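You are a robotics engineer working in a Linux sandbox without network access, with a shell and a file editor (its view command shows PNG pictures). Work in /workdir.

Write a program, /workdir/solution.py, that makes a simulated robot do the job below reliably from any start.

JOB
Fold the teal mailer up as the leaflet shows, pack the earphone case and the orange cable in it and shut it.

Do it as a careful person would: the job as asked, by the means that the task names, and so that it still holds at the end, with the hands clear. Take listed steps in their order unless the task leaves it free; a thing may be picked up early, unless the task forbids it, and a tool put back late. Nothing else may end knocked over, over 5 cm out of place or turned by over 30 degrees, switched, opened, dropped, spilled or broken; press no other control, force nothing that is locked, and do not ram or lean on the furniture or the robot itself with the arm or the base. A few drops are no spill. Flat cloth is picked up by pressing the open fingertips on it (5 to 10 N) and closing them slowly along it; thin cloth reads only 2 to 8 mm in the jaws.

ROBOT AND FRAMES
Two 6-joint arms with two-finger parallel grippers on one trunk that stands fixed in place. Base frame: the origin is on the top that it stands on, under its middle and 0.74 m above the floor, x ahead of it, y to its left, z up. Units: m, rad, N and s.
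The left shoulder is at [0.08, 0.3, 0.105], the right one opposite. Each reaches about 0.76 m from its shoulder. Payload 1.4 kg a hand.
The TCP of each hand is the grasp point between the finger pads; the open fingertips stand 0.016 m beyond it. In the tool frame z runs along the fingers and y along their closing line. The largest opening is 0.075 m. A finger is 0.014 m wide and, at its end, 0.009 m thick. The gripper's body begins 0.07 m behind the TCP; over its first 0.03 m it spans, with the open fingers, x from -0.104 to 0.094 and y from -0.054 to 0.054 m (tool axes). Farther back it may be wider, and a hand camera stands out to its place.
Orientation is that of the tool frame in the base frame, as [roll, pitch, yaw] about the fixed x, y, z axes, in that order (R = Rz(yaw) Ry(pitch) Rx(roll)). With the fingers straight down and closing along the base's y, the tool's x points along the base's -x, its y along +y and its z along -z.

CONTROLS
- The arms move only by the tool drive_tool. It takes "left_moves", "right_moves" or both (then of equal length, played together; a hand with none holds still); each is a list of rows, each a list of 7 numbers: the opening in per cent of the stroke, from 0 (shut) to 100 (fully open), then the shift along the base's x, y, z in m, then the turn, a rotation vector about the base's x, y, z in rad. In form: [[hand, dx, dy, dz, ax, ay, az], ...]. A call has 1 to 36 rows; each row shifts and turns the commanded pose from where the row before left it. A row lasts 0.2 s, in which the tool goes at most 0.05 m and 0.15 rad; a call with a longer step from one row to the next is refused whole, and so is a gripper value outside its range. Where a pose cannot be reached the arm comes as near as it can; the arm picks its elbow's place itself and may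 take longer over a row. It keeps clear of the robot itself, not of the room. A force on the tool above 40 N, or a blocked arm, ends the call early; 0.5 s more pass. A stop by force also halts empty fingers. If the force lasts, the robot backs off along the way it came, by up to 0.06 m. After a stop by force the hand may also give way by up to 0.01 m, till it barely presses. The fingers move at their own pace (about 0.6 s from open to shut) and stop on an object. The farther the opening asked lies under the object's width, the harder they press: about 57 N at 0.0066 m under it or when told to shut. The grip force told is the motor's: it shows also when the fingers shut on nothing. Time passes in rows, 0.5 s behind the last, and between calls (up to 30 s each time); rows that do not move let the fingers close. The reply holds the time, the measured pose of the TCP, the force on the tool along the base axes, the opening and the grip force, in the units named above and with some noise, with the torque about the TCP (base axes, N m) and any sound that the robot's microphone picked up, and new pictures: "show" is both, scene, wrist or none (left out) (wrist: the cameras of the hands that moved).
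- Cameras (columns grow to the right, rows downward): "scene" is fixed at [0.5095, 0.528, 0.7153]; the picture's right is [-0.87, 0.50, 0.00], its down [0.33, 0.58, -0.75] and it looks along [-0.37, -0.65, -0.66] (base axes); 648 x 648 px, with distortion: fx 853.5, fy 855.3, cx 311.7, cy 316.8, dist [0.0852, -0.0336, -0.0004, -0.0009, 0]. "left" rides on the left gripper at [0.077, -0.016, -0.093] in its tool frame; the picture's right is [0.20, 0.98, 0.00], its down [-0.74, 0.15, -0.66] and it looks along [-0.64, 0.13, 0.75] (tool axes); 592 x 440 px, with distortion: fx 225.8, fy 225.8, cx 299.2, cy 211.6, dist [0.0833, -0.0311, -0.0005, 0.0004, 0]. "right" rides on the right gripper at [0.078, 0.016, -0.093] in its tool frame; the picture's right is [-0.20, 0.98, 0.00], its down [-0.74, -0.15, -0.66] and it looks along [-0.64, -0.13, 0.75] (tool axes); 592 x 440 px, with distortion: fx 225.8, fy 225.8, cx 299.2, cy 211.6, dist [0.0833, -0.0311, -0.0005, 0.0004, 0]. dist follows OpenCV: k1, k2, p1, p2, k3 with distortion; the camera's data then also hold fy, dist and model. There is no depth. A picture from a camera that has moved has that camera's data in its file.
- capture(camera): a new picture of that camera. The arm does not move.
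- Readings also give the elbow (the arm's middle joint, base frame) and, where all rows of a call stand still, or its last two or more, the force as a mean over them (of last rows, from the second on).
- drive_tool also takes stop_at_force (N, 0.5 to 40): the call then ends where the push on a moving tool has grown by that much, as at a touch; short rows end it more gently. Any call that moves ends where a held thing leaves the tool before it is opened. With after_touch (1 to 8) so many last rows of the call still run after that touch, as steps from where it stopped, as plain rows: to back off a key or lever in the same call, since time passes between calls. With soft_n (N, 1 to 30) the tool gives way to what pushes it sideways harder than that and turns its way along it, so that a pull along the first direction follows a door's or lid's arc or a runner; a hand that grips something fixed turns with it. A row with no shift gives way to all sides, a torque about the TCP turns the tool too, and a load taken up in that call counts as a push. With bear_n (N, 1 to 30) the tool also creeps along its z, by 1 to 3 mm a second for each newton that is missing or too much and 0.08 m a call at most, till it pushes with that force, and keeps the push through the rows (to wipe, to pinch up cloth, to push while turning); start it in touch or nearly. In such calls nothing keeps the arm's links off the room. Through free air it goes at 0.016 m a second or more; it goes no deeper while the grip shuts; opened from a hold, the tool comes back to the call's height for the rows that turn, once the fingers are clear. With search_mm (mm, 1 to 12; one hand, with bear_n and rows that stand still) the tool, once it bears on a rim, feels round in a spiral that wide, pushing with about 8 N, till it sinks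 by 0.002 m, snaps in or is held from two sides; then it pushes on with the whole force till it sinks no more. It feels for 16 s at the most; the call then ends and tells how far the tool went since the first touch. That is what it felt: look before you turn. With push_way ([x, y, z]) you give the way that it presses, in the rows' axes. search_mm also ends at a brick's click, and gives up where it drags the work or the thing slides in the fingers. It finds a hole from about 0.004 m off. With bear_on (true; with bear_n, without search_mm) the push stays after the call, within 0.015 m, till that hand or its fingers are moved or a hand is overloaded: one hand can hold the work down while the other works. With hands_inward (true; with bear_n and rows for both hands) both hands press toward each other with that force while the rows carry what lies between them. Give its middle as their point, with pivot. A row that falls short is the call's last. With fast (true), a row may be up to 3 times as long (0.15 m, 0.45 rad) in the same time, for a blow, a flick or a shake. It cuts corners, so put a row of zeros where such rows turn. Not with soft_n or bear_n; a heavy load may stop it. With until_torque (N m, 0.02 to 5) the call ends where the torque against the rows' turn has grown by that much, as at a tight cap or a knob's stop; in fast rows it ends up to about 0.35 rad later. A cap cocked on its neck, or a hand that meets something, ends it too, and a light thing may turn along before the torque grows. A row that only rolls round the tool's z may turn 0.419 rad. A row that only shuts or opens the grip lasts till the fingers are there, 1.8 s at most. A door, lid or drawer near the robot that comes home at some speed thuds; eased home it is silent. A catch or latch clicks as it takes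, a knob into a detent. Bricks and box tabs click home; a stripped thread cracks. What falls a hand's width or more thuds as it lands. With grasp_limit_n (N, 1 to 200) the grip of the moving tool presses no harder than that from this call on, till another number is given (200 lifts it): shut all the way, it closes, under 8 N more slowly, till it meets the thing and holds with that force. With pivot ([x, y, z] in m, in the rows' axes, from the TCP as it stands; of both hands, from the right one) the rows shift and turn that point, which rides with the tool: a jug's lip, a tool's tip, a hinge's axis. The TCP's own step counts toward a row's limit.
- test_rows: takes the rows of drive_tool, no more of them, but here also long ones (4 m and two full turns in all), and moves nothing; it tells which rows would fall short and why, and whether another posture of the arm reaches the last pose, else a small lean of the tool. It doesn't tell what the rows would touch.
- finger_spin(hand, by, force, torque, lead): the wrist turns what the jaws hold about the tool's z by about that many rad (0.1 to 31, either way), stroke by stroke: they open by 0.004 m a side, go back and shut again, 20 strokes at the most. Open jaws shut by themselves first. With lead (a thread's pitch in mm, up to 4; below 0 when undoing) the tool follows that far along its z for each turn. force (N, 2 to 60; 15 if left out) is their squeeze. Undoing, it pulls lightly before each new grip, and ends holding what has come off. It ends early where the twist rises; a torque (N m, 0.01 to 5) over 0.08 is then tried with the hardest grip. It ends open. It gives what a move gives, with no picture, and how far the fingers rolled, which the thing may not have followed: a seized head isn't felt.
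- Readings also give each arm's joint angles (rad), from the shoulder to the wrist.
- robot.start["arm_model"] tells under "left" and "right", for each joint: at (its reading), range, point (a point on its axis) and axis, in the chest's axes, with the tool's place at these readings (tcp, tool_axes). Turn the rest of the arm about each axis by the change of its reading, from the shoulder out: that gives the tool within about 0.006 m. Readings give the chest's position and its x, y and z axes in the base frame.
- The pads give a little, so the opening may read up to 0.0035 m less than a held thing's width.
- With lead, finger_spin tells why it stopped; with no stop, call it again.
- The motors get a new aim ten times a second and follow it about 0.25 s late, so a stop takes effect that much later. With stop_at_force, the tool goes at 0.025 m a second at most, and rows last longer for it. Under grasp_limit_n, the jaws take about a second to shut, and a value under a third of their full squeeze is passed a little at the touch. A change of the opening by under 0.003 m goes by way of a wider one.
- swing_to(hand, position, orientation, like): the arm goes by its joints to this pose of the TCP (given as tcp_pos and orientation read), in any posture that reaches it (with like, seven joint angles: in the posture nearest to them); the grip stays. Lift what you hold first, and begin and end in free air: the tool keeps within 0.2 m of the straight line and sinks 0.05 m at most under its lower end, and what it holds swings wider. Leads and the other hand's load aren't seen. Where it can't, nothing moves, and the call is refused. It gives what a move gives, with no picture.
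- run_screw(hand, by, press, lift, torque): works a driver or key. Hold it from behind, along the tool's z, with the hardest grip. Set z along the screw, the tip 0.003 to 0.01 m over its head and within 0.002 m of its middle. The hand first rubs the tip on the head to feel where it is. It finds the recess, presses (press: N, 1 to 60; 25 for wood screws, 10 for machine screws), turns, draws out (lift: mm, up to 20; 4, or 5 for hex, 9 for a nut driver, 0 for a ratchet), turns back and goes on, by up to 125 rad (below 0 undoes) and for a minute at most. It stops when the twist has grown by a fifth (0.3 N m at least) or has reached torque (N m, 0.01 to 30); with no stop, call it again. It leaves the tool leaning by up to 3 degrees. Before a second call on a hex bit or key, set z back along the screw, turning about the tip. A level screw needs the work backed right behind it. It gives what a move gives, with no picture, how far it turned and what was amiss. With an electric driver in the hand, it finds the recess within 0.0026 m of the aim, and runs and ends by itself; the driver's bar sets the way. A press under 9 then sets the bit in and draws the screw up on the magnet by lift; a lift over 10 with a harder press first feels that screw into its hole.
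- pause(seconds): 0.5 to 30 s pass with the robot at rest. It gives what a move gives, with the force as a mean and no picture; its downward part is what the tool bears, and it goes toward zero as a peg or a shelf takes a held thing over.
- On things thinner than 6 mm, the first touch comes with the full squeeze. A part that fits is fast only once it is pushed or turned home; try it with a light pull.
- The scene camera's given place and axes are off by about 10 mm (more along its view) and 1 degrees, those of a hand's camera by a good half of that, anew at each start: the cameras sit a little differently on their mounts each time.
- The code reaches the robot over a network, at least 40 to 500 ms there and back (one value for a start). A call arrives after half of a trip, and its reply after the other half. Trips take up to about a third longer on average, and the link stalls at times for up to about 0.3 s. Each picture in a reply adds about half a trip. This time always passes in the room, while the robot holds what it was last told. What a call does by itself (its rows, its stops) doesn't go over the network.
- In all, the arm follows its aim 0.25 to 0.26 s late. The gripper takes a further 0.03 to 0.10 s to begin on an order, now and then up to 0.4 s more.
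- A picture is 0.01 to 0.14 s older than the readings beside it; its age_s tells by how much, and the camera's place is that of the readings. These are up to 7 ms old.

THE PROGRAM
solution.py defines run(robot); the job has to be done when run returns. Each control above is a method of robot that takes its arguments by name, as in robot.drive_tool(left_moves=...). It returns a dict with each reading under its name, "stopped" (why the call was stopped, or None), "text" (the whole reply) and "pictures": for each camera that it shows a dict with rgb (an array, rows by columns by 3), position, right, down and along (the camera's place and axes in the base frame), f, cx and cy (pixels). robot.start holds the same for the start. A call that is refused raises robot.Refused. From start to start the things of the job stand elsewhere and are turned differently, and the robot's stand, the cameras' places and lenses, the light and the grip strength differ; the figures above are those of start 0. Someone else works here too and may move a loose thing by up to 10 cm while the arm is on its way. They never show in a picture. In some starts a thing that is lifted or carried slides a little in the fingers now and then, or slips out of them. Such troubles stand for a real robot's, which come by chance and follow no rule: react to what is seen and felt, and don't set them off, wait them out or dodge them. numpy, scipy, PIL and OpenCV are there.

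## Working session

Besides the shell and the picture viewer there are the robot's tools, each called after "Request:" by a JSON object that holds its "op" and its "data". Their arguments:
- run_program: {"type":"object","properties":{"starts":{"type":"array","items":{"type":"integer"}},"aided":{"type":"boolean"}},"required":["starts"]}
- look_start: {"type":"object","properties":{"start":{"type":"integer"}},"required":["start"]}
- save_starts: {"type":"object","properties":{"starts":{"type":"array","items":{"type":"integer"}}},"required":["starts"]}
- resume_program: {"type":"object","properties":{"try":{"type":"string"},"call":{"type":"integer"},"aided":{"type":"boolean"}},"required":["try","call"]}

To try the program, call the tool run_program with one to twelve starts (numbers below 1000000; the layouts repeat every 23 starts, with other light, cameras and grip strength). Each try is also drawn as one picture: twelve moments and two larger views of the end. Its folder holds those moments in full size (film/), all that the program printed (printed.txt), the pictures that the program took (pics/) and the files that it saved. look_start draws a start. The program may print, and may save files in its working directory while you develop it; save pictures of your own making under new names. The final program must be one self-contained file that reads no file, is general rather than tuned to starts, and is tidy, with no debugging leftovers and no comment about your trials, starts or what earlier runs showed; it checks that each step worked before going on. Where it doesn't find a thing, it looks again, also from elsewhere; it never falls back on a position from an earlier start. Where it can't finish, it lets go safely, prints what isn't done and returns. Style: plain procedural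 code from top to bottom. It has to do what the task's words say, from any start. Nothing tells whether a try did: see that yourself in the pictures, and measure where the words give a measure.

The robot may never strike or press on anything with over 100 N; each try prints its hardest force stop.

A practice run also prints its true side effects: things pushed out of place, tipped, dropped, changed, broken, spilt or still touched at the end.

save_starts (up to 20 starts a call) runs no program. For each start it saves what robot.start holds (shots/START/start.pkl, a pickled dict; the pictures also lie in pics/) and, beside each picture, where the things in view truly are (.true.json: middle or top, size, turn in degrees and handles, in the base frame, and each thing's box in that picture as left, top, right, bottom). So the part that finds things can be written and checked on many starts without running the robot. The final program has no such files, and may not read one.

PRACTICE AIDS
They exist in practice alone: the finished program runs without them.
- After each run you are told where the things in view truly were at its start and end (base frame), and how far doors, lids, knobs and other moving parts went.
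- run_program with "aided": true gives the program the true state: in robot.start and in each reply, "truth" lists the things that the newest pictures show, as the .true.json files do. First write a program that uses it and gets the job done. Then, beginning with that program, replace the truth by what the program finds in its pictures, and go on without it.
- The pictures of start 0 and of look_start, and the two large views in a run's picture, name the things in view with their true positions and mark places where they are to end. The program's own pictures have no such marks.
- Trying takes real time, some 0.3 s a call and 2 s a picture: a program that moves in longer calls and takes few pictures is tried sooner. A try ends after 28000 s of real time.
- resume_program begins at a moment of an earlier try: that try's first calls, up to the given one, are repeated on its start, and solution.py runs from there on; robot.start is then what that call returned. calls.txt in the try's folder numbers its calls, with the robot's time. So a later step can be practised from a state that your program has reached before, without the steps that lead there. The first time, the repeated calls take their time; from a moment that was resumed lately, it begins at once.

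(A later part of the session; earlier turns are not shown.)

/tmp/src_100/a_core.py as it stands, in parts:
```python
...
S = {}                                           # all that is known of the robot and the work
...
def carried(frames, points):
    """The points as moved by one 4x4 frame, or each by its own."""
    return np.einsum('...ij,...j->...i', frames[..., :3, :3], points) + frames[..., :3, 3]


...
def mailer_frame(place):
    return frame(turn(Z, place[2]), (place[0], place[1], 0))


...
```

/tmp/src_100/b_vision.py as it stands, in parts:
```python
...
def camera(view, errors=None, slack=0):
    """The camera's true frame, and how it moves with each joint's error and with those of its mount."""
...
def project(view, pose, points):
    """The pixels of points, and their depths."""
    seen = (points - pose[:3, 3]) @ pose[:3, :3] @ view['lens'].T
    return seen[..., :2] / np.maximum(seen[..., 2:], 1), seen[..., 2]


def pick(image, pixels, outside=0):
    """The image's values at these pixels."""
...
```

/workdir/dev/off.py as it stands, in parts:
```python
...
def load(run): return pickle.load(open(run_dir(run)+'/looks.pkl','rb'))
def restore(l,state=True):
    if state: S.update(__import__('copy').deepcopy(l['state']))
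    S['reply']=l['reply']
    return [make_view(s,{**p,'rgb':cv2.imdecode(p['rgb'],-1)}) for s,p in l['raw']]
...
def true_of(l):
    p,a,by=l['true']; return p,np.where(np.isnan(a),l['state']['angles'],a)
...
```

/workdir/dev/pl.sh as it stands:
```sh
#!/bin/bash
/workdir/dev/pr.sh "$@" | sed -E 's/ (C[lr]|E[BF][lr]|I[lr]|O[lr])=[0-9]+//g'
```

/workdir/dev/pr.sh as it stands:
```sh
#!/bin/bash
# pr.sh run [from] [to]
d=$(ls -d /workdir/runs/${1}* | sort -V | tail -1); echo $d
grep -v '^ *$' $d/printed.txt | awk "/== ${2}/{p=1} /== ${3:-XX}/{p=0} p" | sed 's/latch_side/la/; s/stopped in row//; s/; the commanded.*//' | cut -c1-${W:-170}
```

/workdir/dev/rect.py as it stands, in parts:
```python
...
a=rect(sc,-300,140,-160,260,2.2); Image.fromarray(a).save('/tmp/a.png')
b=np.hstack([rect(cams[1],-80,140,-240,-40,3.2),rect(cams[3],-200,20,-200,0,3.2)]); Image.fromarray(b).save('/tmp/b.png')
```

```bash
cd /workdir; W=190 dev/pl.sh 100_start100 sideL sideR | grep -v REACH | head -90
```

```text
/workdir/runs/100_start100
== sideL 182 t364
[183] grip_front:3 r(56,-48,87) e(-2,-4,2) w75 | 300,3,12  
[187] LOOK check_unmoved:2 300,3,12 B=72 F=85 Wr=9 || off 1,0,0  [0.89]
[188] grip_front:5 r(61,-48,22) e(-1,-3,0) w2 | 297,1,13 
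[192] LOOK grip_front:6 297,1,13 B=73 F=85 || off 0,0,0  [0.89]
[193] carry:6 l(14,224,99) e(0,0,-1) w0 r(60,-48,22) e(-3,-2,0) w2 | 313,14,2  B=75
[197] LOOK make_way:4 313,14,2 B=75 F=85 || off 1,1,0  [0.87]
[198] grip_lid:4 l(-57,64,107) e(1,1,1) w2 | 312,14,2  B=87
[199] release_lid:1 l(-59,167,140) e(0,1,1) w40 | 312,14,2  
[200] make_way:13 l(0,202,102) e(-2,1,2) w0 | 312,14,2  
[204] LOOK make_way:14 312,14,2 B=87 F=84 || off 1,0,0  [0.78]
[205] raise_side:13 l(19,206,14) e(-2,2,-1) w0 r(60,-51,29) e(0,-2,0) w2 | 309,10,3 tilt10
[206] raise_side:14 r(61,-49,20) e(0,-6,-2) w2 | 309,8,3 
[207] raise_side:16 l(8,203,29) e(0,3,-5) w0 | 309,8,3 
[208] raise_side:16 l(7,179,67) e(-1,3,-3) w0 | 309,8,3 
[209] raise_side:16 l(7,148,95) e(0,2,-1) w0 | 309,8,3 
[210] carry:6 l(5,147,97) e(0,1,1) w0 r(59,-46,22) e(0,-4,0) w2 | 296,18,13 
[214] LOOK raise_side:19 296,18,13 B=87 F=84 || off -1,0,0  [0.88]
[215] raise_side:21 l(3,108,82) e(0,1,1) w75 r(60,-50,20) e(1,-3,-2) w2 | 294,16,14 
[216] raise_side:24 l(3,74,62) e(4,1,-1) w61 | 294,16,14 
[217] la:6 l(2,72,54) e(6,0,-1) w59 t34 g0 sum175.7 | 294,16,14 
[218] release_front:1 r(39,-132,97) e(-1,-2,-3) w30 | 294,16,14 
[219] la:8 r(21,-173,123) e(0,-2,-2) w75 t0 g0 sumnan | 294,16,14  
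[223] LOOK la:9 294,16,14 B=87 F=85 Wr=9 || off 0,0,0 [0.9]
   STOP  8 (left hand): the held thing left the tool
[225] la:11 l(2,80,44) e(7,-10,9) w33 t6 g1 sum214.6 | 294,5,18  F=87
   STOP  4 (left hand): the held thing left the tool
[227] la:14 l(3,86,45) e(6,-15,13) w24 t-0 g0 sum230.4 | 294,1,19 
[228] la:15 l(3,89,46) e(5,-17,14) w14 t-0 g49 sum250.2 | 293,0,19 
[229] la:14 l(3,92,45) e(8,-12,13) w25 t-1 g0 sum243.5 | 291,-3,18 
[230] la:15 l(2,89,45) e(7,-17,14) w13 t0 g52 sum251.1 | 291,-1,18 
[231] la:14 l(1,92,44) e(9,-11,12) w24 t-1 g0 sum244.2 | 289,-3,17 
[232] la:15 l(1,89,45) e(8,-16,13) w14 t0 g50 sum251.0 | 288,-1,17 
[233] la:25 l(9,99,81) e(0,4,-9) w38 t9 g0 sum156.0 | 288,-2,13 
[234] la:28 l(31,191,119) e(2,2,-6) w75 t-1 g0 sum144.0 | 288,-2,13 
[238] LOOK la:29 288,-2,13 B=87 F=87 Wr=9 || off 0,1,1 [0.83]
[239] press_side:8 l(7,92,61) e(5,3,-5) w0 | 287,-3,14 
[240] press_side:10 l(3,93,73) e(1,4,-7) w0 | 287,-4,14 
[241] press_side:8 l(6,92,61) e(4,2,-5) w0 f26 | 287,-4,14 
[242] press_side:10 l(3,93,71) e(0,4,-9) w0 | 287,-4,14 
[243] press_side:8 l(16,92,61) e(3,1,-5) w0 | 292,-4,11 
[244] press_side:10 l(13,94,72) e(0,2,-8) w0 | 292,-4,11 
[245] press_side:8 l(12,93,61) e(7,2,-5) w0 f25 | 279,-7,18 
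[246] press_side:10 l(9,94,71) e(3,4,-9) w0 | 278,-7,18 
[247] press_side:12 l(45,176,119) e(3,2,-6) w75 | 280,-8,17 
Trouble in rolling the left wall: the side wall's tabs have not clicked
[248] withdraw:16 l(48,195,197) e(2,1,-10) w75 | 280,-8,17  
[249] withdraw:16 r(30,-167,209) e(-1,3,-3) w75 | 280,-8,17  
[250] withdraw:19 l(52,215,191) e(3,2,-6) w75 | 280,-8,17  
[251] withdraw:19 r(29,-205,210) e(1,2,1) w75 | 280,-8,17  
[252] withdraw:20 l(71,294,135) e(3,3,-5) w75 r(-102,-261,141) e(0,2,1) w75 | 280,-8,17  
[257] regroup:7 l(25,175,121) e(3,2,-4) w75 r(20,-175,124) e(-2,-3,-1) w75 | 280,-8,17  
[261] LOOK regroup:8 280,-8,17 B=87 F=87 Wr=9 || off 0,1,0 [0.77]
[262] settle:7 l(24,175,120) e(2,3,-5) w75 | 280,-8,17  
[263] settle:7 l(25,175,119) e(3,2,-6) w75 | 280,-8,17  
[264] settle:7 r(21,-172,124) e(-1,0,-1) w75 | 280,-8,17  
[265] settle:7 r(21,-173,124) e(-1,-1,-1) w75 | 280,-8,17  
[266] grip_front:3 r(58,-43,88) e(0,1,3) w75 | 280,-8,17  
[270] LOOK check_unmoved:2 280,-8,17 B=87 F=87 Wr=9 || off 0,0,0 [0.76]
[271] grip_front:5 r(60,-44,22) e(1,1,0) w2 | 278,-9,18  F=85
[275] LOOK grip_front:6 278,-9,18 B=87 F=85 || off 0,0,0 [0.83]
[276] carry:6 l(16,218,101) e(1,-1,1) w0 r(60,-45,22) e(-3,2,0) w2 | 313,19,2  
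[280] LOOK make_way:4 313,19,2 B=86 F=84 Wr=9 || off -1,0,0 [0.75]
[281] carry:6 l(-4,142,100) e(0,-1,0) w75 r(60,-42,23) e(3,0,1) w2 | 297,23,12  
[285] LOOK gather_side:6 297,23,12 B=86 F=85 || off 0,2,1 [0.72]
[286] gather_side:7 l(-6,70,65) e(-2,3,1) w75 r(59,-44,20) e(2,-2,-2) w2 | 298,23,13 
[287] la:6 l(-5,72,51) e(2,0,-4) w59 t32 g0 sum183.5 | 298,23,13 
[288] release_front:1 r(43,-119,99) e(2,3,-1) w30 | 299,18,12 
[289] la:8 r(26,-161,123) e(3,3,-2) w75 t0 g0 sumnan | 299,18,12  
[293] LOOK la:9 299,18,12 B=86 F=85 Wr=9 || off 0,1,0 Il=-20 [0.85]
[294] la:11 l(-7,84,31) e(6,-6,-4) w33 t4 g0 sum237.3 | 302,8,13  F=86
[295] la:14 l(-7,85,32) e(9,-10,0) w23 t-3 g3 sum249.6 | 302,10,12 
[296] la:15 l(-7,92,34) e(5,-15,2) w8 t-1 g36 sum270.4 | 299,1,12 
[297] la:17 l(-7,92,35) e(6,-28,2) w9 t-4 g41 sum270.6 | 300,-8,11 tilt1
[298] la:18 l(-7,92,36) e(5,-36,2) w10 t-7 g45 sum270.7 | 300,-13,11 tilt1
   HEARD click, click
[299] la:20 l(-7,92,31) e(5,-32,-2) w11 t-5 g12 sum270.8 | 300,-13,11 
[300] la:21 l(-6,92,34) e(2,-14,2) w9 t-2 g14 sum270.8 | 292,0,10 tilt1 
[301] la:25 l(7,107,76) e(0,-1,-2) w38 t8 g0 sum268.8 | 292,-10,9  
[302] la:28 l(25,200,126) e(2,-1,1) w75 t-1 g0 sum268.8 | 292,-10,9  
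[306] LOOK la:29 292,-10,9 B=86 F=85 Wr=9 || off 1,1,0 [0.81]
[307] press_side:8 l(8,84,62) e(7,-3,-4) w0 | 292,-10,9 
[308] press_side:10 l(2,86,76) e(1,-1,-4) w0 | 292,-10,9  
[309] press_side:12 l(24,170,126) e(1,-2,1) w75 | 292,-10,9  
[313] LOOK roll_side:14 292,-10,9 B=86 F=85 Wr=9 || off 1,0,0  [0.83]
```

```bash
cd /workdir; W=190 dev/pl.sh 100_start102 sideR centre | grep -v REACH | head -70
```

```text
/workdir/runs/100_start102
== sideR 246 t435
[247] grip_front:3 l(55,48,84) e(-2,4,-1) w75 | 288,-2,11  
[251] LOOK check_unmoved:2 288,-2,11 B=87 F=85 Wr=8 || off 1,-1,0  [0.87]
[252] grip_front:5 l(59,44,24) e(1,0,2) w2 | 287,0,9  
[256] LOOK grip_front:6 286,0,9 B=87 F=85 Wr=8 || off 2,-1,0  [0.86]
[257] carry:6 l(60,45,23) e(-2,1,1) w2 r(12,-223,97) e(-1,-1,-3) w0 | 314,-15,-2  
[261] LOOK make_way:4 314,-15,-2 B=87 F=85 Wr=8 || off 0,-2,0  [0.87]
[262] flatten_wing:7 r(-65,-121,119) e(-4,0,-1) w0 | 313,-15,-3  B=84 L=-3 Wr=-5
[264] flatten_wing:9 r(1,-203,98) e(-3,0,-2) w0 | 313,-15,-3  Wr=1
[268] LOOK make_way:7 313,-15,-3 B=84 F=85 || off 1,-2,1  [0.87]
[269] raise_side:13 l(60,47,32) e(1,0,1) w2 r(20,-204,12) e(1,0,-3) w0 | 312,-13,-4 tilt10 
[270] raise_side:14 l(59,47,22) e(1,2,0) w2 | 312,-14,-5 tilt1
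[271] raise_side:16 r(15,-197,31) e(4,0,-3) w0 | 312,-14,-5 tilt1 F=87
[272] raise_side:16 r(18,-181,64) e(13,-8,-6) w0 | 314,-14,-4 tilt3 Cr=-2 Ir=-4
Trouble in rolling the right wall: the fingers have caught on the side flap
[273] withdraw:16 r(18,-190,110) e(-5,9,-13) w25 | 316,-51,-4 tilt19 Ir=-0
[274] withdraw:16 l(48,127,95) e(-4,-2,-4) w27 | 320,-57,-5 tilt22 B=86
[275] withdraw:19 l(21,253,106) e(0,2,-4) w27 | 320,-57,-5 tilt22 
[276] withdraw:19 r(-21,-185,115) e(1,3,1) w25 | 228,-83,36 tilt38 B=84 L=-1
[277] withdraw:20 l(431,149,138) e(2,-1,-2) w75 r(-10,-185,140) e(26,12,0) w74 | 123,-143,53 tilt22 B=91 L=1
Trouble in rolling the right wall: the mailer is not seen lying as it should
[282] withdraw:16 r(-11,-157,221) e(-2,3,-7) w74 | 159,-156,44 tilt41
[283] withdraw:19 r(-17,-164,223) e(23,27,3) w74 | 153,-155,53 tilt48 L=11 T=3
[284] withdraw:20 l(431,169,138) e(1,1,-2) w75 r(-16,-167,142) e(31,-5,2) w75 | 154,-159,55 tilt22 L=1 T=1
Trouble in rolling the right wall: the mailer is not seen lying as it should
[289] withdraw:16 l(437,171,223) e(0,-1,-5) w75 | 153,-159,55 tilt22
[290] withdraw:16 r(-16,-145,225) e(-2,3,-6) w75 | 178,-169,46 tilt41
[292] withdraw:19 l(34,253,227) e(53,-1,3) w75 | 178,-169,46 tilt41 
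[293] withdraw:19 r(41,-157,218) e(7,10,-6) w75 | 170,-191,41 tilt27
[296] withdraw:20 l(303,361,134) e(-18,-3,-6) w75 r(36,-143,140) e(-1,-1,0) w75 | 158,-184,29 
[301] regroup:7 l(3,168,120) e(-17,-2,-5) w75 r(26,-174,125) e(0,0,0) w75 | 158,-184,29  
[305] LOOK regroup:8 158,-184,29 B=91 F=88 Wr=2 || off 3,-4,1 [0.84]
[306] settle:7 l(4,168,122) e(-16,-2,-3) w75 | 158,-184,29  
[307] settle:7 l(6,166,117) e(-18,-3,-8) w75 | 158,-184,30  
[308] settle:7 r(23,-174,126) e(0,0,1) w75 | 158,-184,30  
[309] settle:7 r(20,-174,123) e(-3,0,-2) w75 | 158,-184,30  
[310] grip_front:3 l(57,42,84) e(-1,2,-1) w75 | 158,-184,30  
[314] LOOK check_unmoved:2 158,-184,30 B=91 F=88 Wr=2 || off 4,-4,0 Wl=15 [0.82]
[315] grip_front:5 l(58,36,24) e(-1,-2,2) w2 | 154,-181,27 tilt1 
[319] LOOK grip_front:6 154,-181,27 B=91 F=88 Wr=2 || off 4,-2,1 Wl=12 [0.75]
[320] grip_front:11 r(44,-144,139) e(0,1,-1) w75 | 154,-181,27 tilt1 
[321] carry:6 l(58,40,21) e(-2,0,-1) w2 | 301,2,-3 tilt2 
[322] grip_front:13 r(35,-173,124) e(1,0,-1) w75 | 301,2,-3 tilt2 
[326] LOOK grip_front:14 301,2,-3 B=91 F=87 Wr=2 || off 1,-2,1 [0.73]
[327] carry:6 l(57,38,21) e(-1,1,-1) w2 r(14,-223,100) e(0,2,0) w0 | 317,-13,-3 tilt2 
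[331] LOOK make_way:4 317,-13,-3 B=91 F=87 Wr=2 || off 0,-4,0 [0.74]
[332] flatten_wing:7 r(-53,-122,121) e(-2,1,1) w0 | 316,-13,-3 tilt1 B=89 L=-2 Wr=-4
[334] flatten_wing:9 r(2,-203,99) e(-1,0,-1) w0 | 316,-14,-3 tilt1 Wr=1
[338] LOOK make_way:7 316,-14,-3 B=89 F=86 || off 1,-3,0 [0.83]
[339] raise_side:13 l(59,42,27) e(-1,1,-4) w2 r(23,-205,13) e(-1,0,-2) w0 | 313,-11,-5 tilt9 
[340] raise_side:14 l(57,41,16) e(0,3,-6) w2 | 316,-13,-5  
[341] raise_side:16 r(8,-198,33) e(0,1,-1) w0 | 316,-13,-5  
[342] raise_side:16 r(7,-174,69) e(0,1,-1) w0 | 316,-13,-5 
[343] raise_side:16 r(7,-143,93) e(1,0,-2) w0 | 316,-13,-5 
[344] carry:6 l(59,39,21) e(-1,2,-1) w2 r(7,-142,96) e(0,1,0) w0 | 295,-21,-14  
[348] LOOK raise_side:19 295,-21,-14 B=89 F=86 || off 0,-1,0 [0.85]
[349] raise_side:21 l(59,41,17) e(1,3,-5) w2 r(2,-106,81) e(0,1,0) w75 | 295,-20,-15  F=86
[350] raise_side:24 r(1,-74,60) e(4,-1,-3) w61 | 295,-20,-15 
[351] la:6 r(0,-73,52) e(5,-1,-3) w59 t33 g0 sum179.1 | 295,-20,-15 
[352] release_front:1 l(39,129,94) e(0,0,-6) w30 | 295,-20,-15  
[353] la:8 l(22,172,122) e(1,1,-3) w75 t-0 g0 sumnan | 295,-20,-15  
[357] LOOK la:9 295,-20,-15 B=89 F=86 || off 0,0,0 [0.84]
[358] la:11 r(-6,-83,34) e(6,4,-2) w34 t3 g1 sum229.1 | 296,-12,-16  L=-1
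[359] la:14 r(-6,-89,31) e(7,7,-1) w23 t-3 g4 sum249.6 | 297,-10,-16  L=-2
[360] la:15 r(-7,-95,33) e(3,12,2) w8 t-2 g56 sum270.5 | 296,-2,-16 
[361] la:17 r(-7,-95,36) e(4,26,4) w9 t-4 g56 sum270.6 | 298,8,-15 tilt1 
[362] la:18 r(-7,-95,36) e(4,42,2) w10 t-7 g56 sum270.7 | 301,20,-15 tilt1
   HEARD click, click
[363] la:20 r(-6,-96,28) e(6,36,-4) w10 t-3 g14 sum270.7 | 301,20,-15 
```

```bash
cd /workdir; W=220 dev/pr.sh 100_start102 sideR centre | grep -v REACH | sed -n 8,18p;  W=220 dev/pr.sh 100_start102 sideR centre | grep -v REACH | sed -n 50,58p; for r in 92 93 95 97; do W=220 dev/pr.sh 100_start$r sideR centre | grep -E "raise_side:1[346]"; done; cat dev/shim.py | sed -n 1,140p
```

```text
[261] LOOK make_way:4 314,-15,-2 B=87 Cl=87 EBl=90 EFl=90 EFr=98 F=85 Il=92 Ol=90 Wr=8 || off 0,-2,0  [0.87]
[262] flatten_wing:7 r(-65,-121,119) e(-4,0,-1) w0 | 313,-15,-3  B=84 EBl=89 L=-3 Wr=-5
[264] flatten_wing:9 r(1,-203,98) e(-3,0,-2) w0 | 313,-15,-3  Wr=1
[268] LOOK make_way:7 313,-15,-3 B=84 Cl=87 EBl=89 EFl=90 EFr=98 F=85 Il=92 Ol=90 || off 1,-2,1  [0.87]
[269] raise_side:13 l(60,47,32) e(1,0,1) w2 r(20,-204,12) e(1,0,-3) w0 | 312,-13,-4 tilt10 
[270] raise_side:14 l(59,47,22) e(1,2,0) w2 | 312,-14,-5 tilt1 Cr=6 Ir=6 Or=12
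[271] raise_side:16 r(15,-197,31) e(4,0,-3) w0 | 312,-14,-5 tilt1 Cr=11 F=87 Ir=12 Or=8
[272] raise_side:16 r(18,-181,64) e(13,-8,-6) w0 | 314,-14,-4 tilt3 Cr=-2 Ir=-4 Or=39
Trouble in rolling the right wall: the fingers have caught on the side flap
[273] withdraw:16 r(18,-190,110) e(-5,9,-13) w25 | 316,-51,-4 tilt19 Ir=-0 Or=16
[274] withdraw:16 l(48,127,95) e(-4,-2,-4) w27 | 320,-57,-5 tilt22 B=86 Cr=1 Or=10
[338] LOOK make_way:7 316,-14,-3 B=89 Cl=87 EFl=90 EFr=98 F=86 Il=92 Ir=8 Ol=90 Or=25 || off 1,-3,0 EFr=12 [0.83]
[339] raise_side:13 l(59,42,27) e(-1,1,-4) w2 r(23,-205,13) e(-1,0,-2) w0 | 313,-11,-5 tilt9 
[340] raise_side:14 l(57,41,16) e(0,3,-6) w2 | 316,-13,-5  
[341] raise_side:16 r(8,-198,33) e(0,1,-1) w0 | 316,-13,-5  
[342] raise_side:16 r(7,-174,69) e(0,1,-1) w0 | 316,-13,-5  Or=43
[343] raise_side:16 r(7,-143,93) e(1,0,-2) w0 | 316,-13,-5  Cr=4 Ir=11 Or=61
[344] carry:6 l(59,39,21) e(-1,2,-1) w2 r(7,-142,96) e(0,1,0) w0 | 295,-21,-14  
[348] LOOK raise_side:19 295,-21,-14 B=89 Cl=87 Cr=4 EBl=90 EBr=102 EFl=90 EFr=98 F=86 Il=92 Ir=12 Ol=90 Or=62 || off 0,-1,0 EBr=16 EFr=12 [0.85]
[349] raise_side:21 l(59,41,17) e(1,3,-5) w2 r(2,-106,81) e(0,1,0) w75 | 295,-20,-15  Cr=6 F=86 Ir=14 Or=88
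[279] raise_side:13 l(59,47,32) e(-1,1,2) w2 r(21,-207,14) e(1,-4,-1) w0 | 313,-17,-4 tilt9 
[280] raise_side:14 l(58,44,23) e(-2,2,1) w2 | 313,-18,-4  Cr=5 Ir=5 Or=10
[281] raise_side:16 r(13,-201,31) e(4,-5,-2) w0 | 313,-18,-4  Cr=8 Ir=7 Or=16
[282] raise_side:16 r(11,-175,68) e(3,-3,-2) w0 | 313,-18,-4  Or=38
[283] raise_side:16 r(10,-144,94) e(3,-3,-2) w0 | 313,-18,-4  Or=59
[255] raise_side:13 l(59,44,31) e(0,0,0) w3 r(14,-204,12) e(-1,0,-3) w0 | 316,-14,-2 tilt9 
[256] raise_side:14 l(57,43,20) e(0,2,-2) w3 | 317,-15,-3  Cr=6 Ir=6 Or=12
[257] raise_side:16 r(7,-198,29) e(2,-1,-5) w0 | 317,-15,-3  Cr=8 Ir=7 Or=16
[258] raise_side:16 r(5,-174,66) e(1,0,-4) w0 | 317,-15,-3  Or=38
[259] raise_side:16 r(5,-142,91) e(2,0,-5) w0 | 317,-15,-3  Or=61
[270] raise_side:13 l(60,46,31) e(0,-1,0) w2 r(21,-202,13) e(0,-1,-2) w0 | 313,-16,-4 tilt10 
[271] raise_side:14 l(57,44,21) e(0,-1,-1) w2 | 315,-18,-5  Cr=6 Ir=6 Or=13
[272] raise_side:16 r(14,-197,29) e(3,-3,-5) w0 | 314,-18,-5  Cr=10 Ir=10 Or=16
[273] raise_side:16 r(12,-171,69) e(3,-1,-1) w0 | 315,-18,-5  Cr=8 Ir=7 Or=40
[274] raise_side:16 r(9,-138,93) e(1,1,-3) w0 | 315,-18,-5  Cr=6 Ir=5 Or=64
[267] raise_side:13 l(60,47,34) e(2,0,3) w2 r(19,-203,15) e(2,0,0) w0 | 314,-14,-2 tilt9 
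[268] raise_side:14 l(59,47,23) e(0,3,1) w2 | 313,-15,-3  Cr=8 Ir=7 Or=11
[269] raise_side:16 r(10,-197,31) e(1,-1,-3) w0 | 313,-15,-3  Or=16
[270] raise_side:16 r(9,-172,68) e(0,0,-2) w0 | 313,-15,-3  Or=39
[271] raise_side:16 r(9,-142,96) e(1,-1,0) w0 | 313,-15,-3  Cr=6 Ir=5 Or=62

# ======== development shim ========
import sys, pickle, copy, base64, traceback, time, zlib
np.set_printoptions(precision=1, suppress=True, linewidth=200)
DEV = dict(n=0, truth=None, looks=[], snaps={}, shift=None, log=[])
def _state(): return copy.deepcopy({k: v for k, v in S.items() if k not in ('robot', 'views', 'reply', 'edge_views')})
class Spy:
    def __init__(o, r): o.r = r; o.start = r.start; o.Refused = r.Refused
    def __getattr__(o, name):
        def f(**k):
            out = getattr(o.r, name)(**k); DEV['n'] += 1
            if out.get('truth'): DEV['truth'] = out['truth']
            if out.get('stopped'): print('   STOP', out['stopped'][:110])
            if name != 'test_rows':
                for l in out['text'].split('\n'):
                    if 'out of reach' in l: print('   REACH', l[:5], l.split('can:')[1][:130])
            if out.get('heard'): print('   HEARD', out['heard'])
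            return out
        return f
def _true():
    if not DEV['truth']: return None, np.full(len(KEYS), np.nan), {}
    p, a, by = true_state(DEV['truth'])
    if p is not None and DEV['shift'] is not None:
        p = np.r_[carried(DEV['shift'][0], np.r_[p[:2], 0])[:2], p[2] + DEV['shift'][1]]
    return p, a, by
def _where():
    f = sys._getframe(2)
    return f'{f.f_code.co_name}:{f.f_lineno - f.f_code.co_firstlineno}'
def _I(x): return ','.join(str(int(round(k))) for k in x)
def _report(tag, hands):
    p, a, by = _true(); inv = np.linalg.inv(mailer_frame(S['place'] if p is None else p)); t = ''
    for s in hands:
        tips = fingertips(s); e = inv[:3, :3] @ (tips[:3, 3] - S['goal'][s][0][:3, 3])
        if tag.startswith('insist'): e = inv[:3, :3] @ (tips[:3, 3] - sys._getframe(2).f_locals['step'][s][0][:3, 3])
        t += f" {NAME[s][0]}({_I(carried(inv, tips[:3, 3]))}) e({_I(e)}) w{read_width(s):.0f}"
        F = np.linalg.norm(S['reply'][NAME[s] + '_wrist_force']); t += f' f{F:.0f}' if F > 24 else ''
    m = by.get('teal mailer', {})
    if 'latch' in tag and hands: t += ' t%.0f g%.0f sum%.1f' % (-hands[0] * np.degrees(np.arcsin((inv @ fingertips(hands[0]))[2, 1])), S['reply'][NAME[hands[0]] + '_grasp_force'], sum(a[index(k, hands[0])] for k in ('outer', 'top', 'inner')))
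    print(f"[{DEV['n']}] {tag}{t} |", '' if p is None else _I(p), 'tilt%d' % m['tilt'] if m.get('tilt') else '', _changed(a))
def _changed(a):
    last = DEV.setdefault('shown', np.zeros(len(KEYS))); new = np.abs(a - last) >= 1.5; last[new] = a[new]
    return ' '.join(f'{n}={x:.0f}' for n, x, k in sorted(zip(SHORT, a, new)) if k)
_move, _look, _calibrate, _spot = move, look, calibrate, spot
def move(*steps, **k):
    tag = _where()
    try: _move(*steps, **k)
    finally: _report(tag, [s for s in (1, -1) if any(s in w for w in steps)])
    if tag in PICS:
        take(1, -1, 0); DEV['log'][-1]['tag'] = 'pic ' + tag
def _keep(views): return [{k: (np.clip(np.dstack(x) - 6, 0, 255).astype(np.uint8) if k == 'rgb' else x) for k, x in v.items() if k not in ('teal', 'hidden')} for v in views]
_take = take
def take(*sides):
    wait(0.5); out = []; DEV['raw'] = []
    for s in sides:
        pic = S['robot'].capture(camera=NAME[s])['pictures'][NAME[s]]; out.append(make_view(s, pic))
        DEV['raw'].append((s, {**pic, 'rgb': cv2.imencode('.png', pic['rgb'])[1]}))
    DEV['log'].append(dict(n=DEV['n'], raw=DEV['raw'], reply={k: v for k, v in S['reply'].items() if k not in ('pictures', 'truth')}, state=_state(), true=_true(), tag=_where()))
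    return out
def look(*args, **k):
    tag = _where(); i = len(DEV['log']); t0 = time.process_time()
    DEV['q'] = out = []
    try: _look(*args, **k)
    except Trouble: print('LOOK FAILED', tag, out); raise
    finally: DEV['log'][i].update(look=(args, k), tag=tag)
    p, a, by = _true()
    if p is None: print(f"[{DEV['n']}] LOOK {tag}", _I(S['place']), show_angles(S['angles']), out); return out
    if TRUTH:
        S['place'] = p; S['angles'] = np.where(np.isnan(a), S['angles'], a)
        print(f"[{DEV['n']}] LOOK {tag}", _I(p), show_angles(S['angles']))
    else:
        print(f"[{DEV['n']}] LOOK {tag}", _I(p), show_angles(a), '|| off', _I(S['place'] - p), show_angles(S['angles'] - a, 8), out)
    return out
_fit = fit
def fit(*a, **k):
    out = _fit(*a, **k)
    if k.get('learn'): print('FIT %.2f' % out)
    return out
def calibrate(*a):
    try: _calibrate(*a)
    finally:
        DEV['shift'] = None; p = _true()[0]
        if p is not None: DEV['shift'] = (mailer_frame(S['place']) @ np.linalg.inv(mailer_frame(p)), S['place'][2] - p[2])
        print('CAL', S['place'], p, 'edge', S.get('edge'), S['errors'][1][:6], S['errors'][-1][:6], S['errors'][0][6:])
def spot(thing, views):
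    out = _spot(thing, views); t = _true()[2].get(thing)
    print('   SPOT', thing, out, t and (_I(carried(DEV['shift'][0], np.array(t['centre']) * 1000)), round(t['yaw'] + DEV['shift'][1])))
    return out
NAMES = 'find park edge lift back front setback earsL earsR sideL sideR centre case cable lid end'.split()
_attempt, _run, _begin, _judge = attempt, run, begin, judge
def judge(*a):
    DEV['q'].append(round(float(_judge(*a)), 2)); return DEV['q'][-1]
DEV['q'] = []
class Done(Exception): pass
def _snap(name): DEV['snaps'][name] = (name, _state() | {'joints0': np.array(S['reply']['left_joint angles'])}, DEV['n'], DEV['shift'], S['reply']['t'])
def attempt(*step):
    name = NAMES[JOB.index(step)]
    if JOB.index(step) < DEV['first'] or name in SKIP: return True
    _snap(name)
    if DEV.get('done'): raise Done
    print('==', name, DEV['n'], 't%.0f' % S['reply']['t']); DEV['done'] = name == LAST
    return _attempt(*step)
def begin(spy):
    DEV['first'] = 0
    if RESUME:
        blobs = pickle.loads(zlib.decompress(base64.b64decode(RESUME)))
        name, st, n, shift, _ = min(blobs, key=lambda b: abs(b[4] - spy.start['t']) + np.abs(b[1]['joints0'] - np.array(spy.start.get('left_joint angles'))).sum())
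        S.update(clicks=0, latched=set(), adrift=set(), edge_views=[]); S['left edge'] = 335; S.update(st); S.update(robot=spy, reply=spy.start, views=[]); DEV.update(n=n, shift=shift, first=NAMES.index(name))
    else: _begin(spy)
def run(robot):
    DEV['truth'] = robot.start.get('truth')
    try: _run(Spy(robot))
    except Done: pass
    except Exception: print('FAILED', traceback.format_exc()[-600:])
    p, a, by = _true(); print('END', DEV['n'], 't%.0f' % S['reply']['t'], p, show_angles(a))
    pickle.dump(DEV['log'], open('looks.pkl', 'wb')); pickle.dump(DEV['snaps'], open('snaps.pkl', 'wb'))
    print(' ' * 3000)
```

```bash
cd /workdir; cat /tmp/v.py; ls runs/100_start102/film; sed -n 268,283p runs/100_start102/calls.txt | cut -c1-200; python3 - <<'E'
import pickle
L=pickle.load(open('/workdir/runs/100_start102/looks.pkl','rb'))
print([(l['n'],l['tag']) for l in L if 255<l['n']<310])
E
```

```text
exec(open('/workdir/dev/off.py').read())
L=load(sys.argv[1]); ims=[]
for n in map(int,sys.argv[2].split(',')):
    l=min(L,key=lambda l:abs(l['n']-n)); print(l['n'],l['tag'])
    v=restore(l)
    p,a=true_of(l)
    for w in v:
        im=plain(w)
        ims.append(crop(w,im,p,a,60) if w['side']==0 else im)
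sheet(ims)
00_0s.png
01_99s.png
02_185s.png
03_335s.png
04_423s.png
05_521s.png
06_572s.png
07_658s.png
08_691s.png
09_736s.png
10_793s.png
11_852s.png
268 463.2 s capture
269 468.5 s drive_tool
270 471.2 s drive_tool
271 472.3 s drive_tool
272 473.7 s drive_tool
273 476.3 s drive_tool
274 479.3 s drive_tool
275 481.3 s drive_tool
276 483.8 s drive_tool
277 485.8 s drive_tool
278 486.9 s pause
279 487.0 s capture
280 487.2 s capture
281 487.4 s capture
282 492.8 s drive_tool
283 494.8 s drive_tool
[(256, 'grip_front:6'), (261, 'make_way:4'), (268, 'make_way:7'), (281, 'regroup:3'), (288, 'regroup:3'), (300, 'regroup:3'), (305, 'regroup:8')]
```

```bash
cd /workdir; python3 /tmp/v.py 100_start102 281,288
```

```text
281 regroup:3
288 regroup:3
```

View /tmp/a.png

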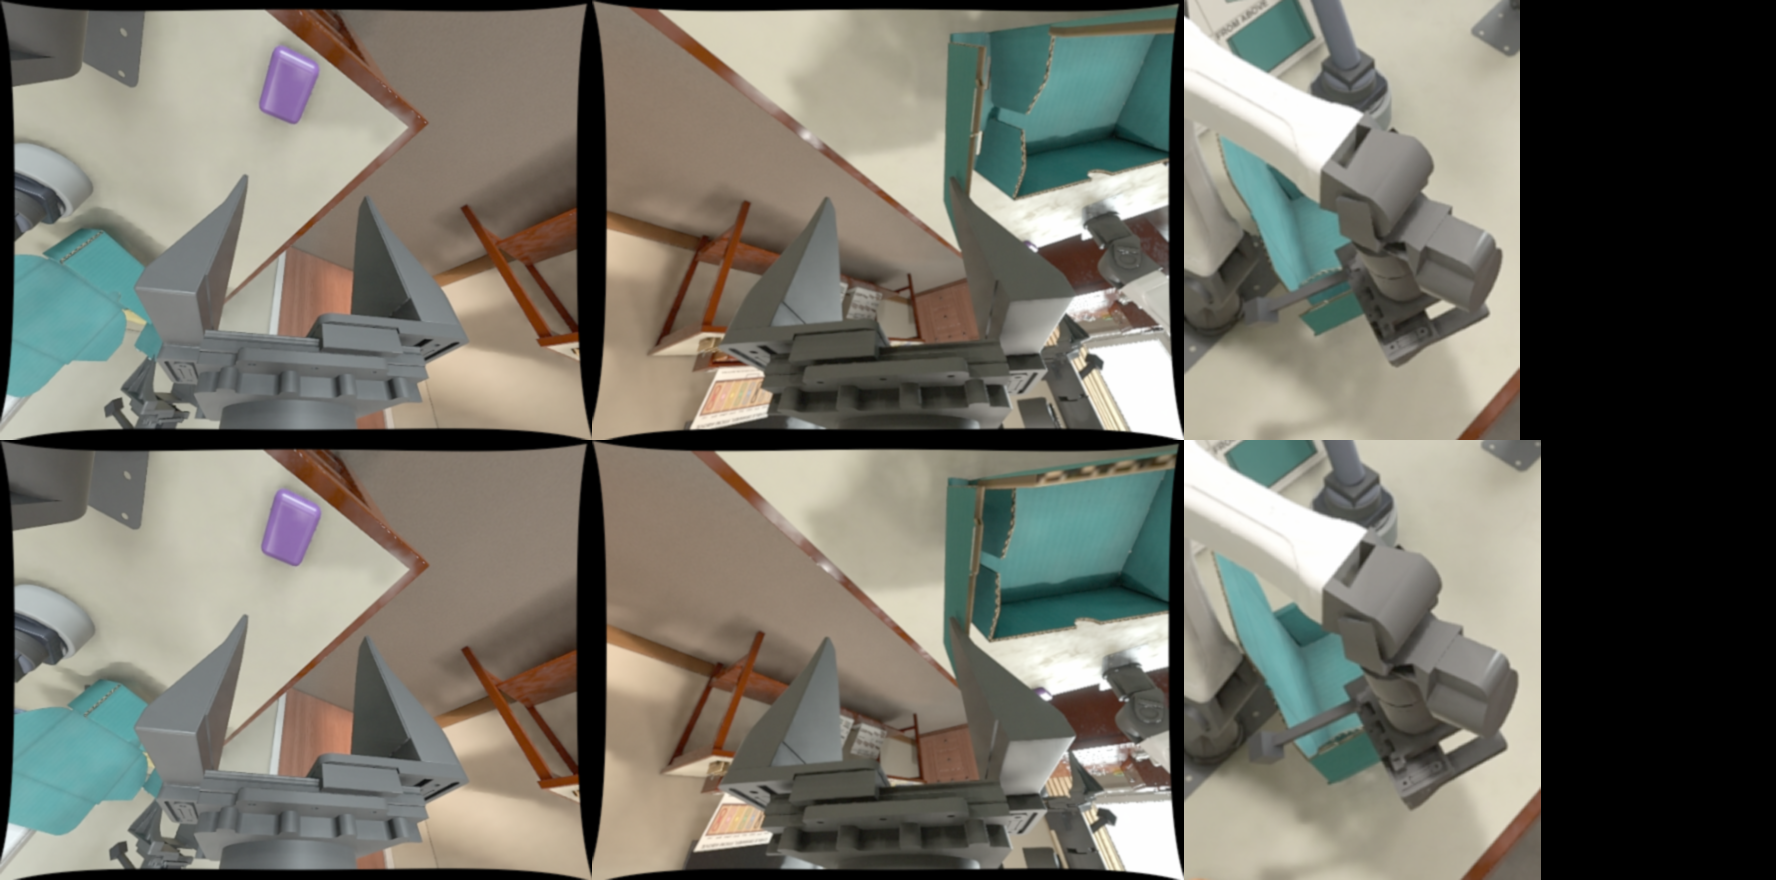

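```bash
cd /workdir; cat dev/off.py | head -70; python3 - <<'E'
exec(open('/workdir/dev/off.py').read())
L=load('100_start102')
l=min(L,key=lambda l:abs(l['n']-268)); v=restore(l); p,a=true_of(l)
w=v[1]
U=np.moveaxis(np.mgrid[-80:80:0.25,-250:-150:0.25],0,-1)
P=carried(mailer_frame(S['place']),np.dstack([U,np.full(U.shape[:2],3)]))
px,d=project(w,camera(w)[0],P)
im=np.dstack([pick(c.astype(np.float32),px,0) for c in w['rgb']]).clip(0,255).astype(np.uint8)
im=np.ascontiguousarray(im)
for u in range(-60,61,20): cv2.putText(im,str(u),(2,int((u+80)*4)+4),0,0.5,(255,0,0),1); cv2.line(im,(35,int((u+80)*4)),(60,int((u+80)*4)),(255,0,0),1)
cv2.imwrite('/tmp/b.png',im[...,::-1])
E
```

```text
"""offline helpers for the new program"""
import sys,pickle,glob,json,time,os,numpy as np,cv2
from PIL import Image
np.set_printoptions(precision=1,suppress=True,linewidth=200)
exec(''.join(open(f).read() for f in sorted(glob.glob('/workdir/src/[a-y]_*.py'))))
exec(open('/workdir/dev/truth.py').read())
class Bot: pass
def run_dir(r): return sorted(glob.glob(f'/workdir/runs/{r}*'))[-1]
def start_from(st):
    b=Bot(); b.start=st; begin(b); S['angles']=np.zeros(len(KEYS))
def draw(view,place=None,angles=None,scale=1):
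    im=np.clip(np.dstack(view['rgb'])-6,0,255); im=(255*(im/255)**0.7); im[view['hidden']>0]=im[view['hidden']>0]*0.7+[50,0,50]
    im=cv2.resize(im.astype(np.uint8),None,fx=scale,fy=scale,interpolation=cv2.INTER_CUBIC)
    if place is not False:
        fr=folded(S['angles'] if angles is None else angles,S['place'] if place is None else place)[0]
        r=visible_rim(view,camera(view)[0],fr)
        for p,f in zip(r[2],r[5]): cv2.circle(im,tuple(np.round((p+.5)*scale-.5).astype(int)),1,(255,255,0) if f else (255,0,0),-1)
    return im
def sheet(ims,c=3,w=592,name='/tmp/a.png'):
    h=int(w*440/592); out=[]
    for i in ims:
        k=min(w/i.shape[1],h/i.shape[0]); i=cv2.resize(i,None,fx=k,fy=k,interpolation=cv2.INTER_AREA if k<1 else cv2.INTER_CUBIC)[:h,:w]
        o=np.zeros((h,w,3),np.uint8); o[:i.shape[0],:i.shape[1]]=i; out.append(o)
    c=min(c,len(out)); out+=[out[0]*0]*(-len(out)%c)
    Image.fromarray(np.vstack([np.hstack(out[i:i+c]) for i in range(0,len(out),c)])).save(name)
def load(run): return pickle.load(open(run_dir(run)+'/looks.pkl','rb'))
def restore(l,state=True):
    if state: S.update(__import__('copy').deepcopy(l['state']))
    S['reply']=l['reply']
    return [make_view(s,{**p,'rgb':cv2.imdecode(p['rgb'],-1)}) for s,p in l['raw']]
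def rectify(view,T,u,v,k=6,z=3):
    g=np.moveaxis(np.mgrid[u[0]:u[1]:1/k,v[0]:v[1]:1/k],0,-1); P=carried(T,np.dstack([g,np.full(g.shape[:2],z)]))
    px=project(view,camera(view)[0],P)[0]
    return (255*(np.clip(np.dstack([pick(c,px) for c in view['rgb']])-6,0,255)/255)**0.6).astype(np.uint8)
def true_of(l):
    p,a,by=l['true']; return p,np.where(np.isnan(a),l['state']['angles'],a)
def plain(view):
    im=np.clip(np.dstack(view['rgb'])-6,0,255); return (255*(im/255)**0.6).astype(np.uint8)
def crop(view,im,place,angles,m=25):
    fr=folded(angles,place)[0]; px,d=project(view,camera(view)[0],carried(fr[RIM_PANEL],RIM)); px=px[d>20]
    h,w=view['teal'].shape; k=im.shape[1]/w
    a=np.clip(px.min(0)-m,0,[w-40,h-40]); b=np.clip(px.max(0)+m,a+40,[w,h]); a,b=(k*a).astype(int),(k*b).astype(int)
    return im[a[1]:b[1],a[0]:b[0]]
```

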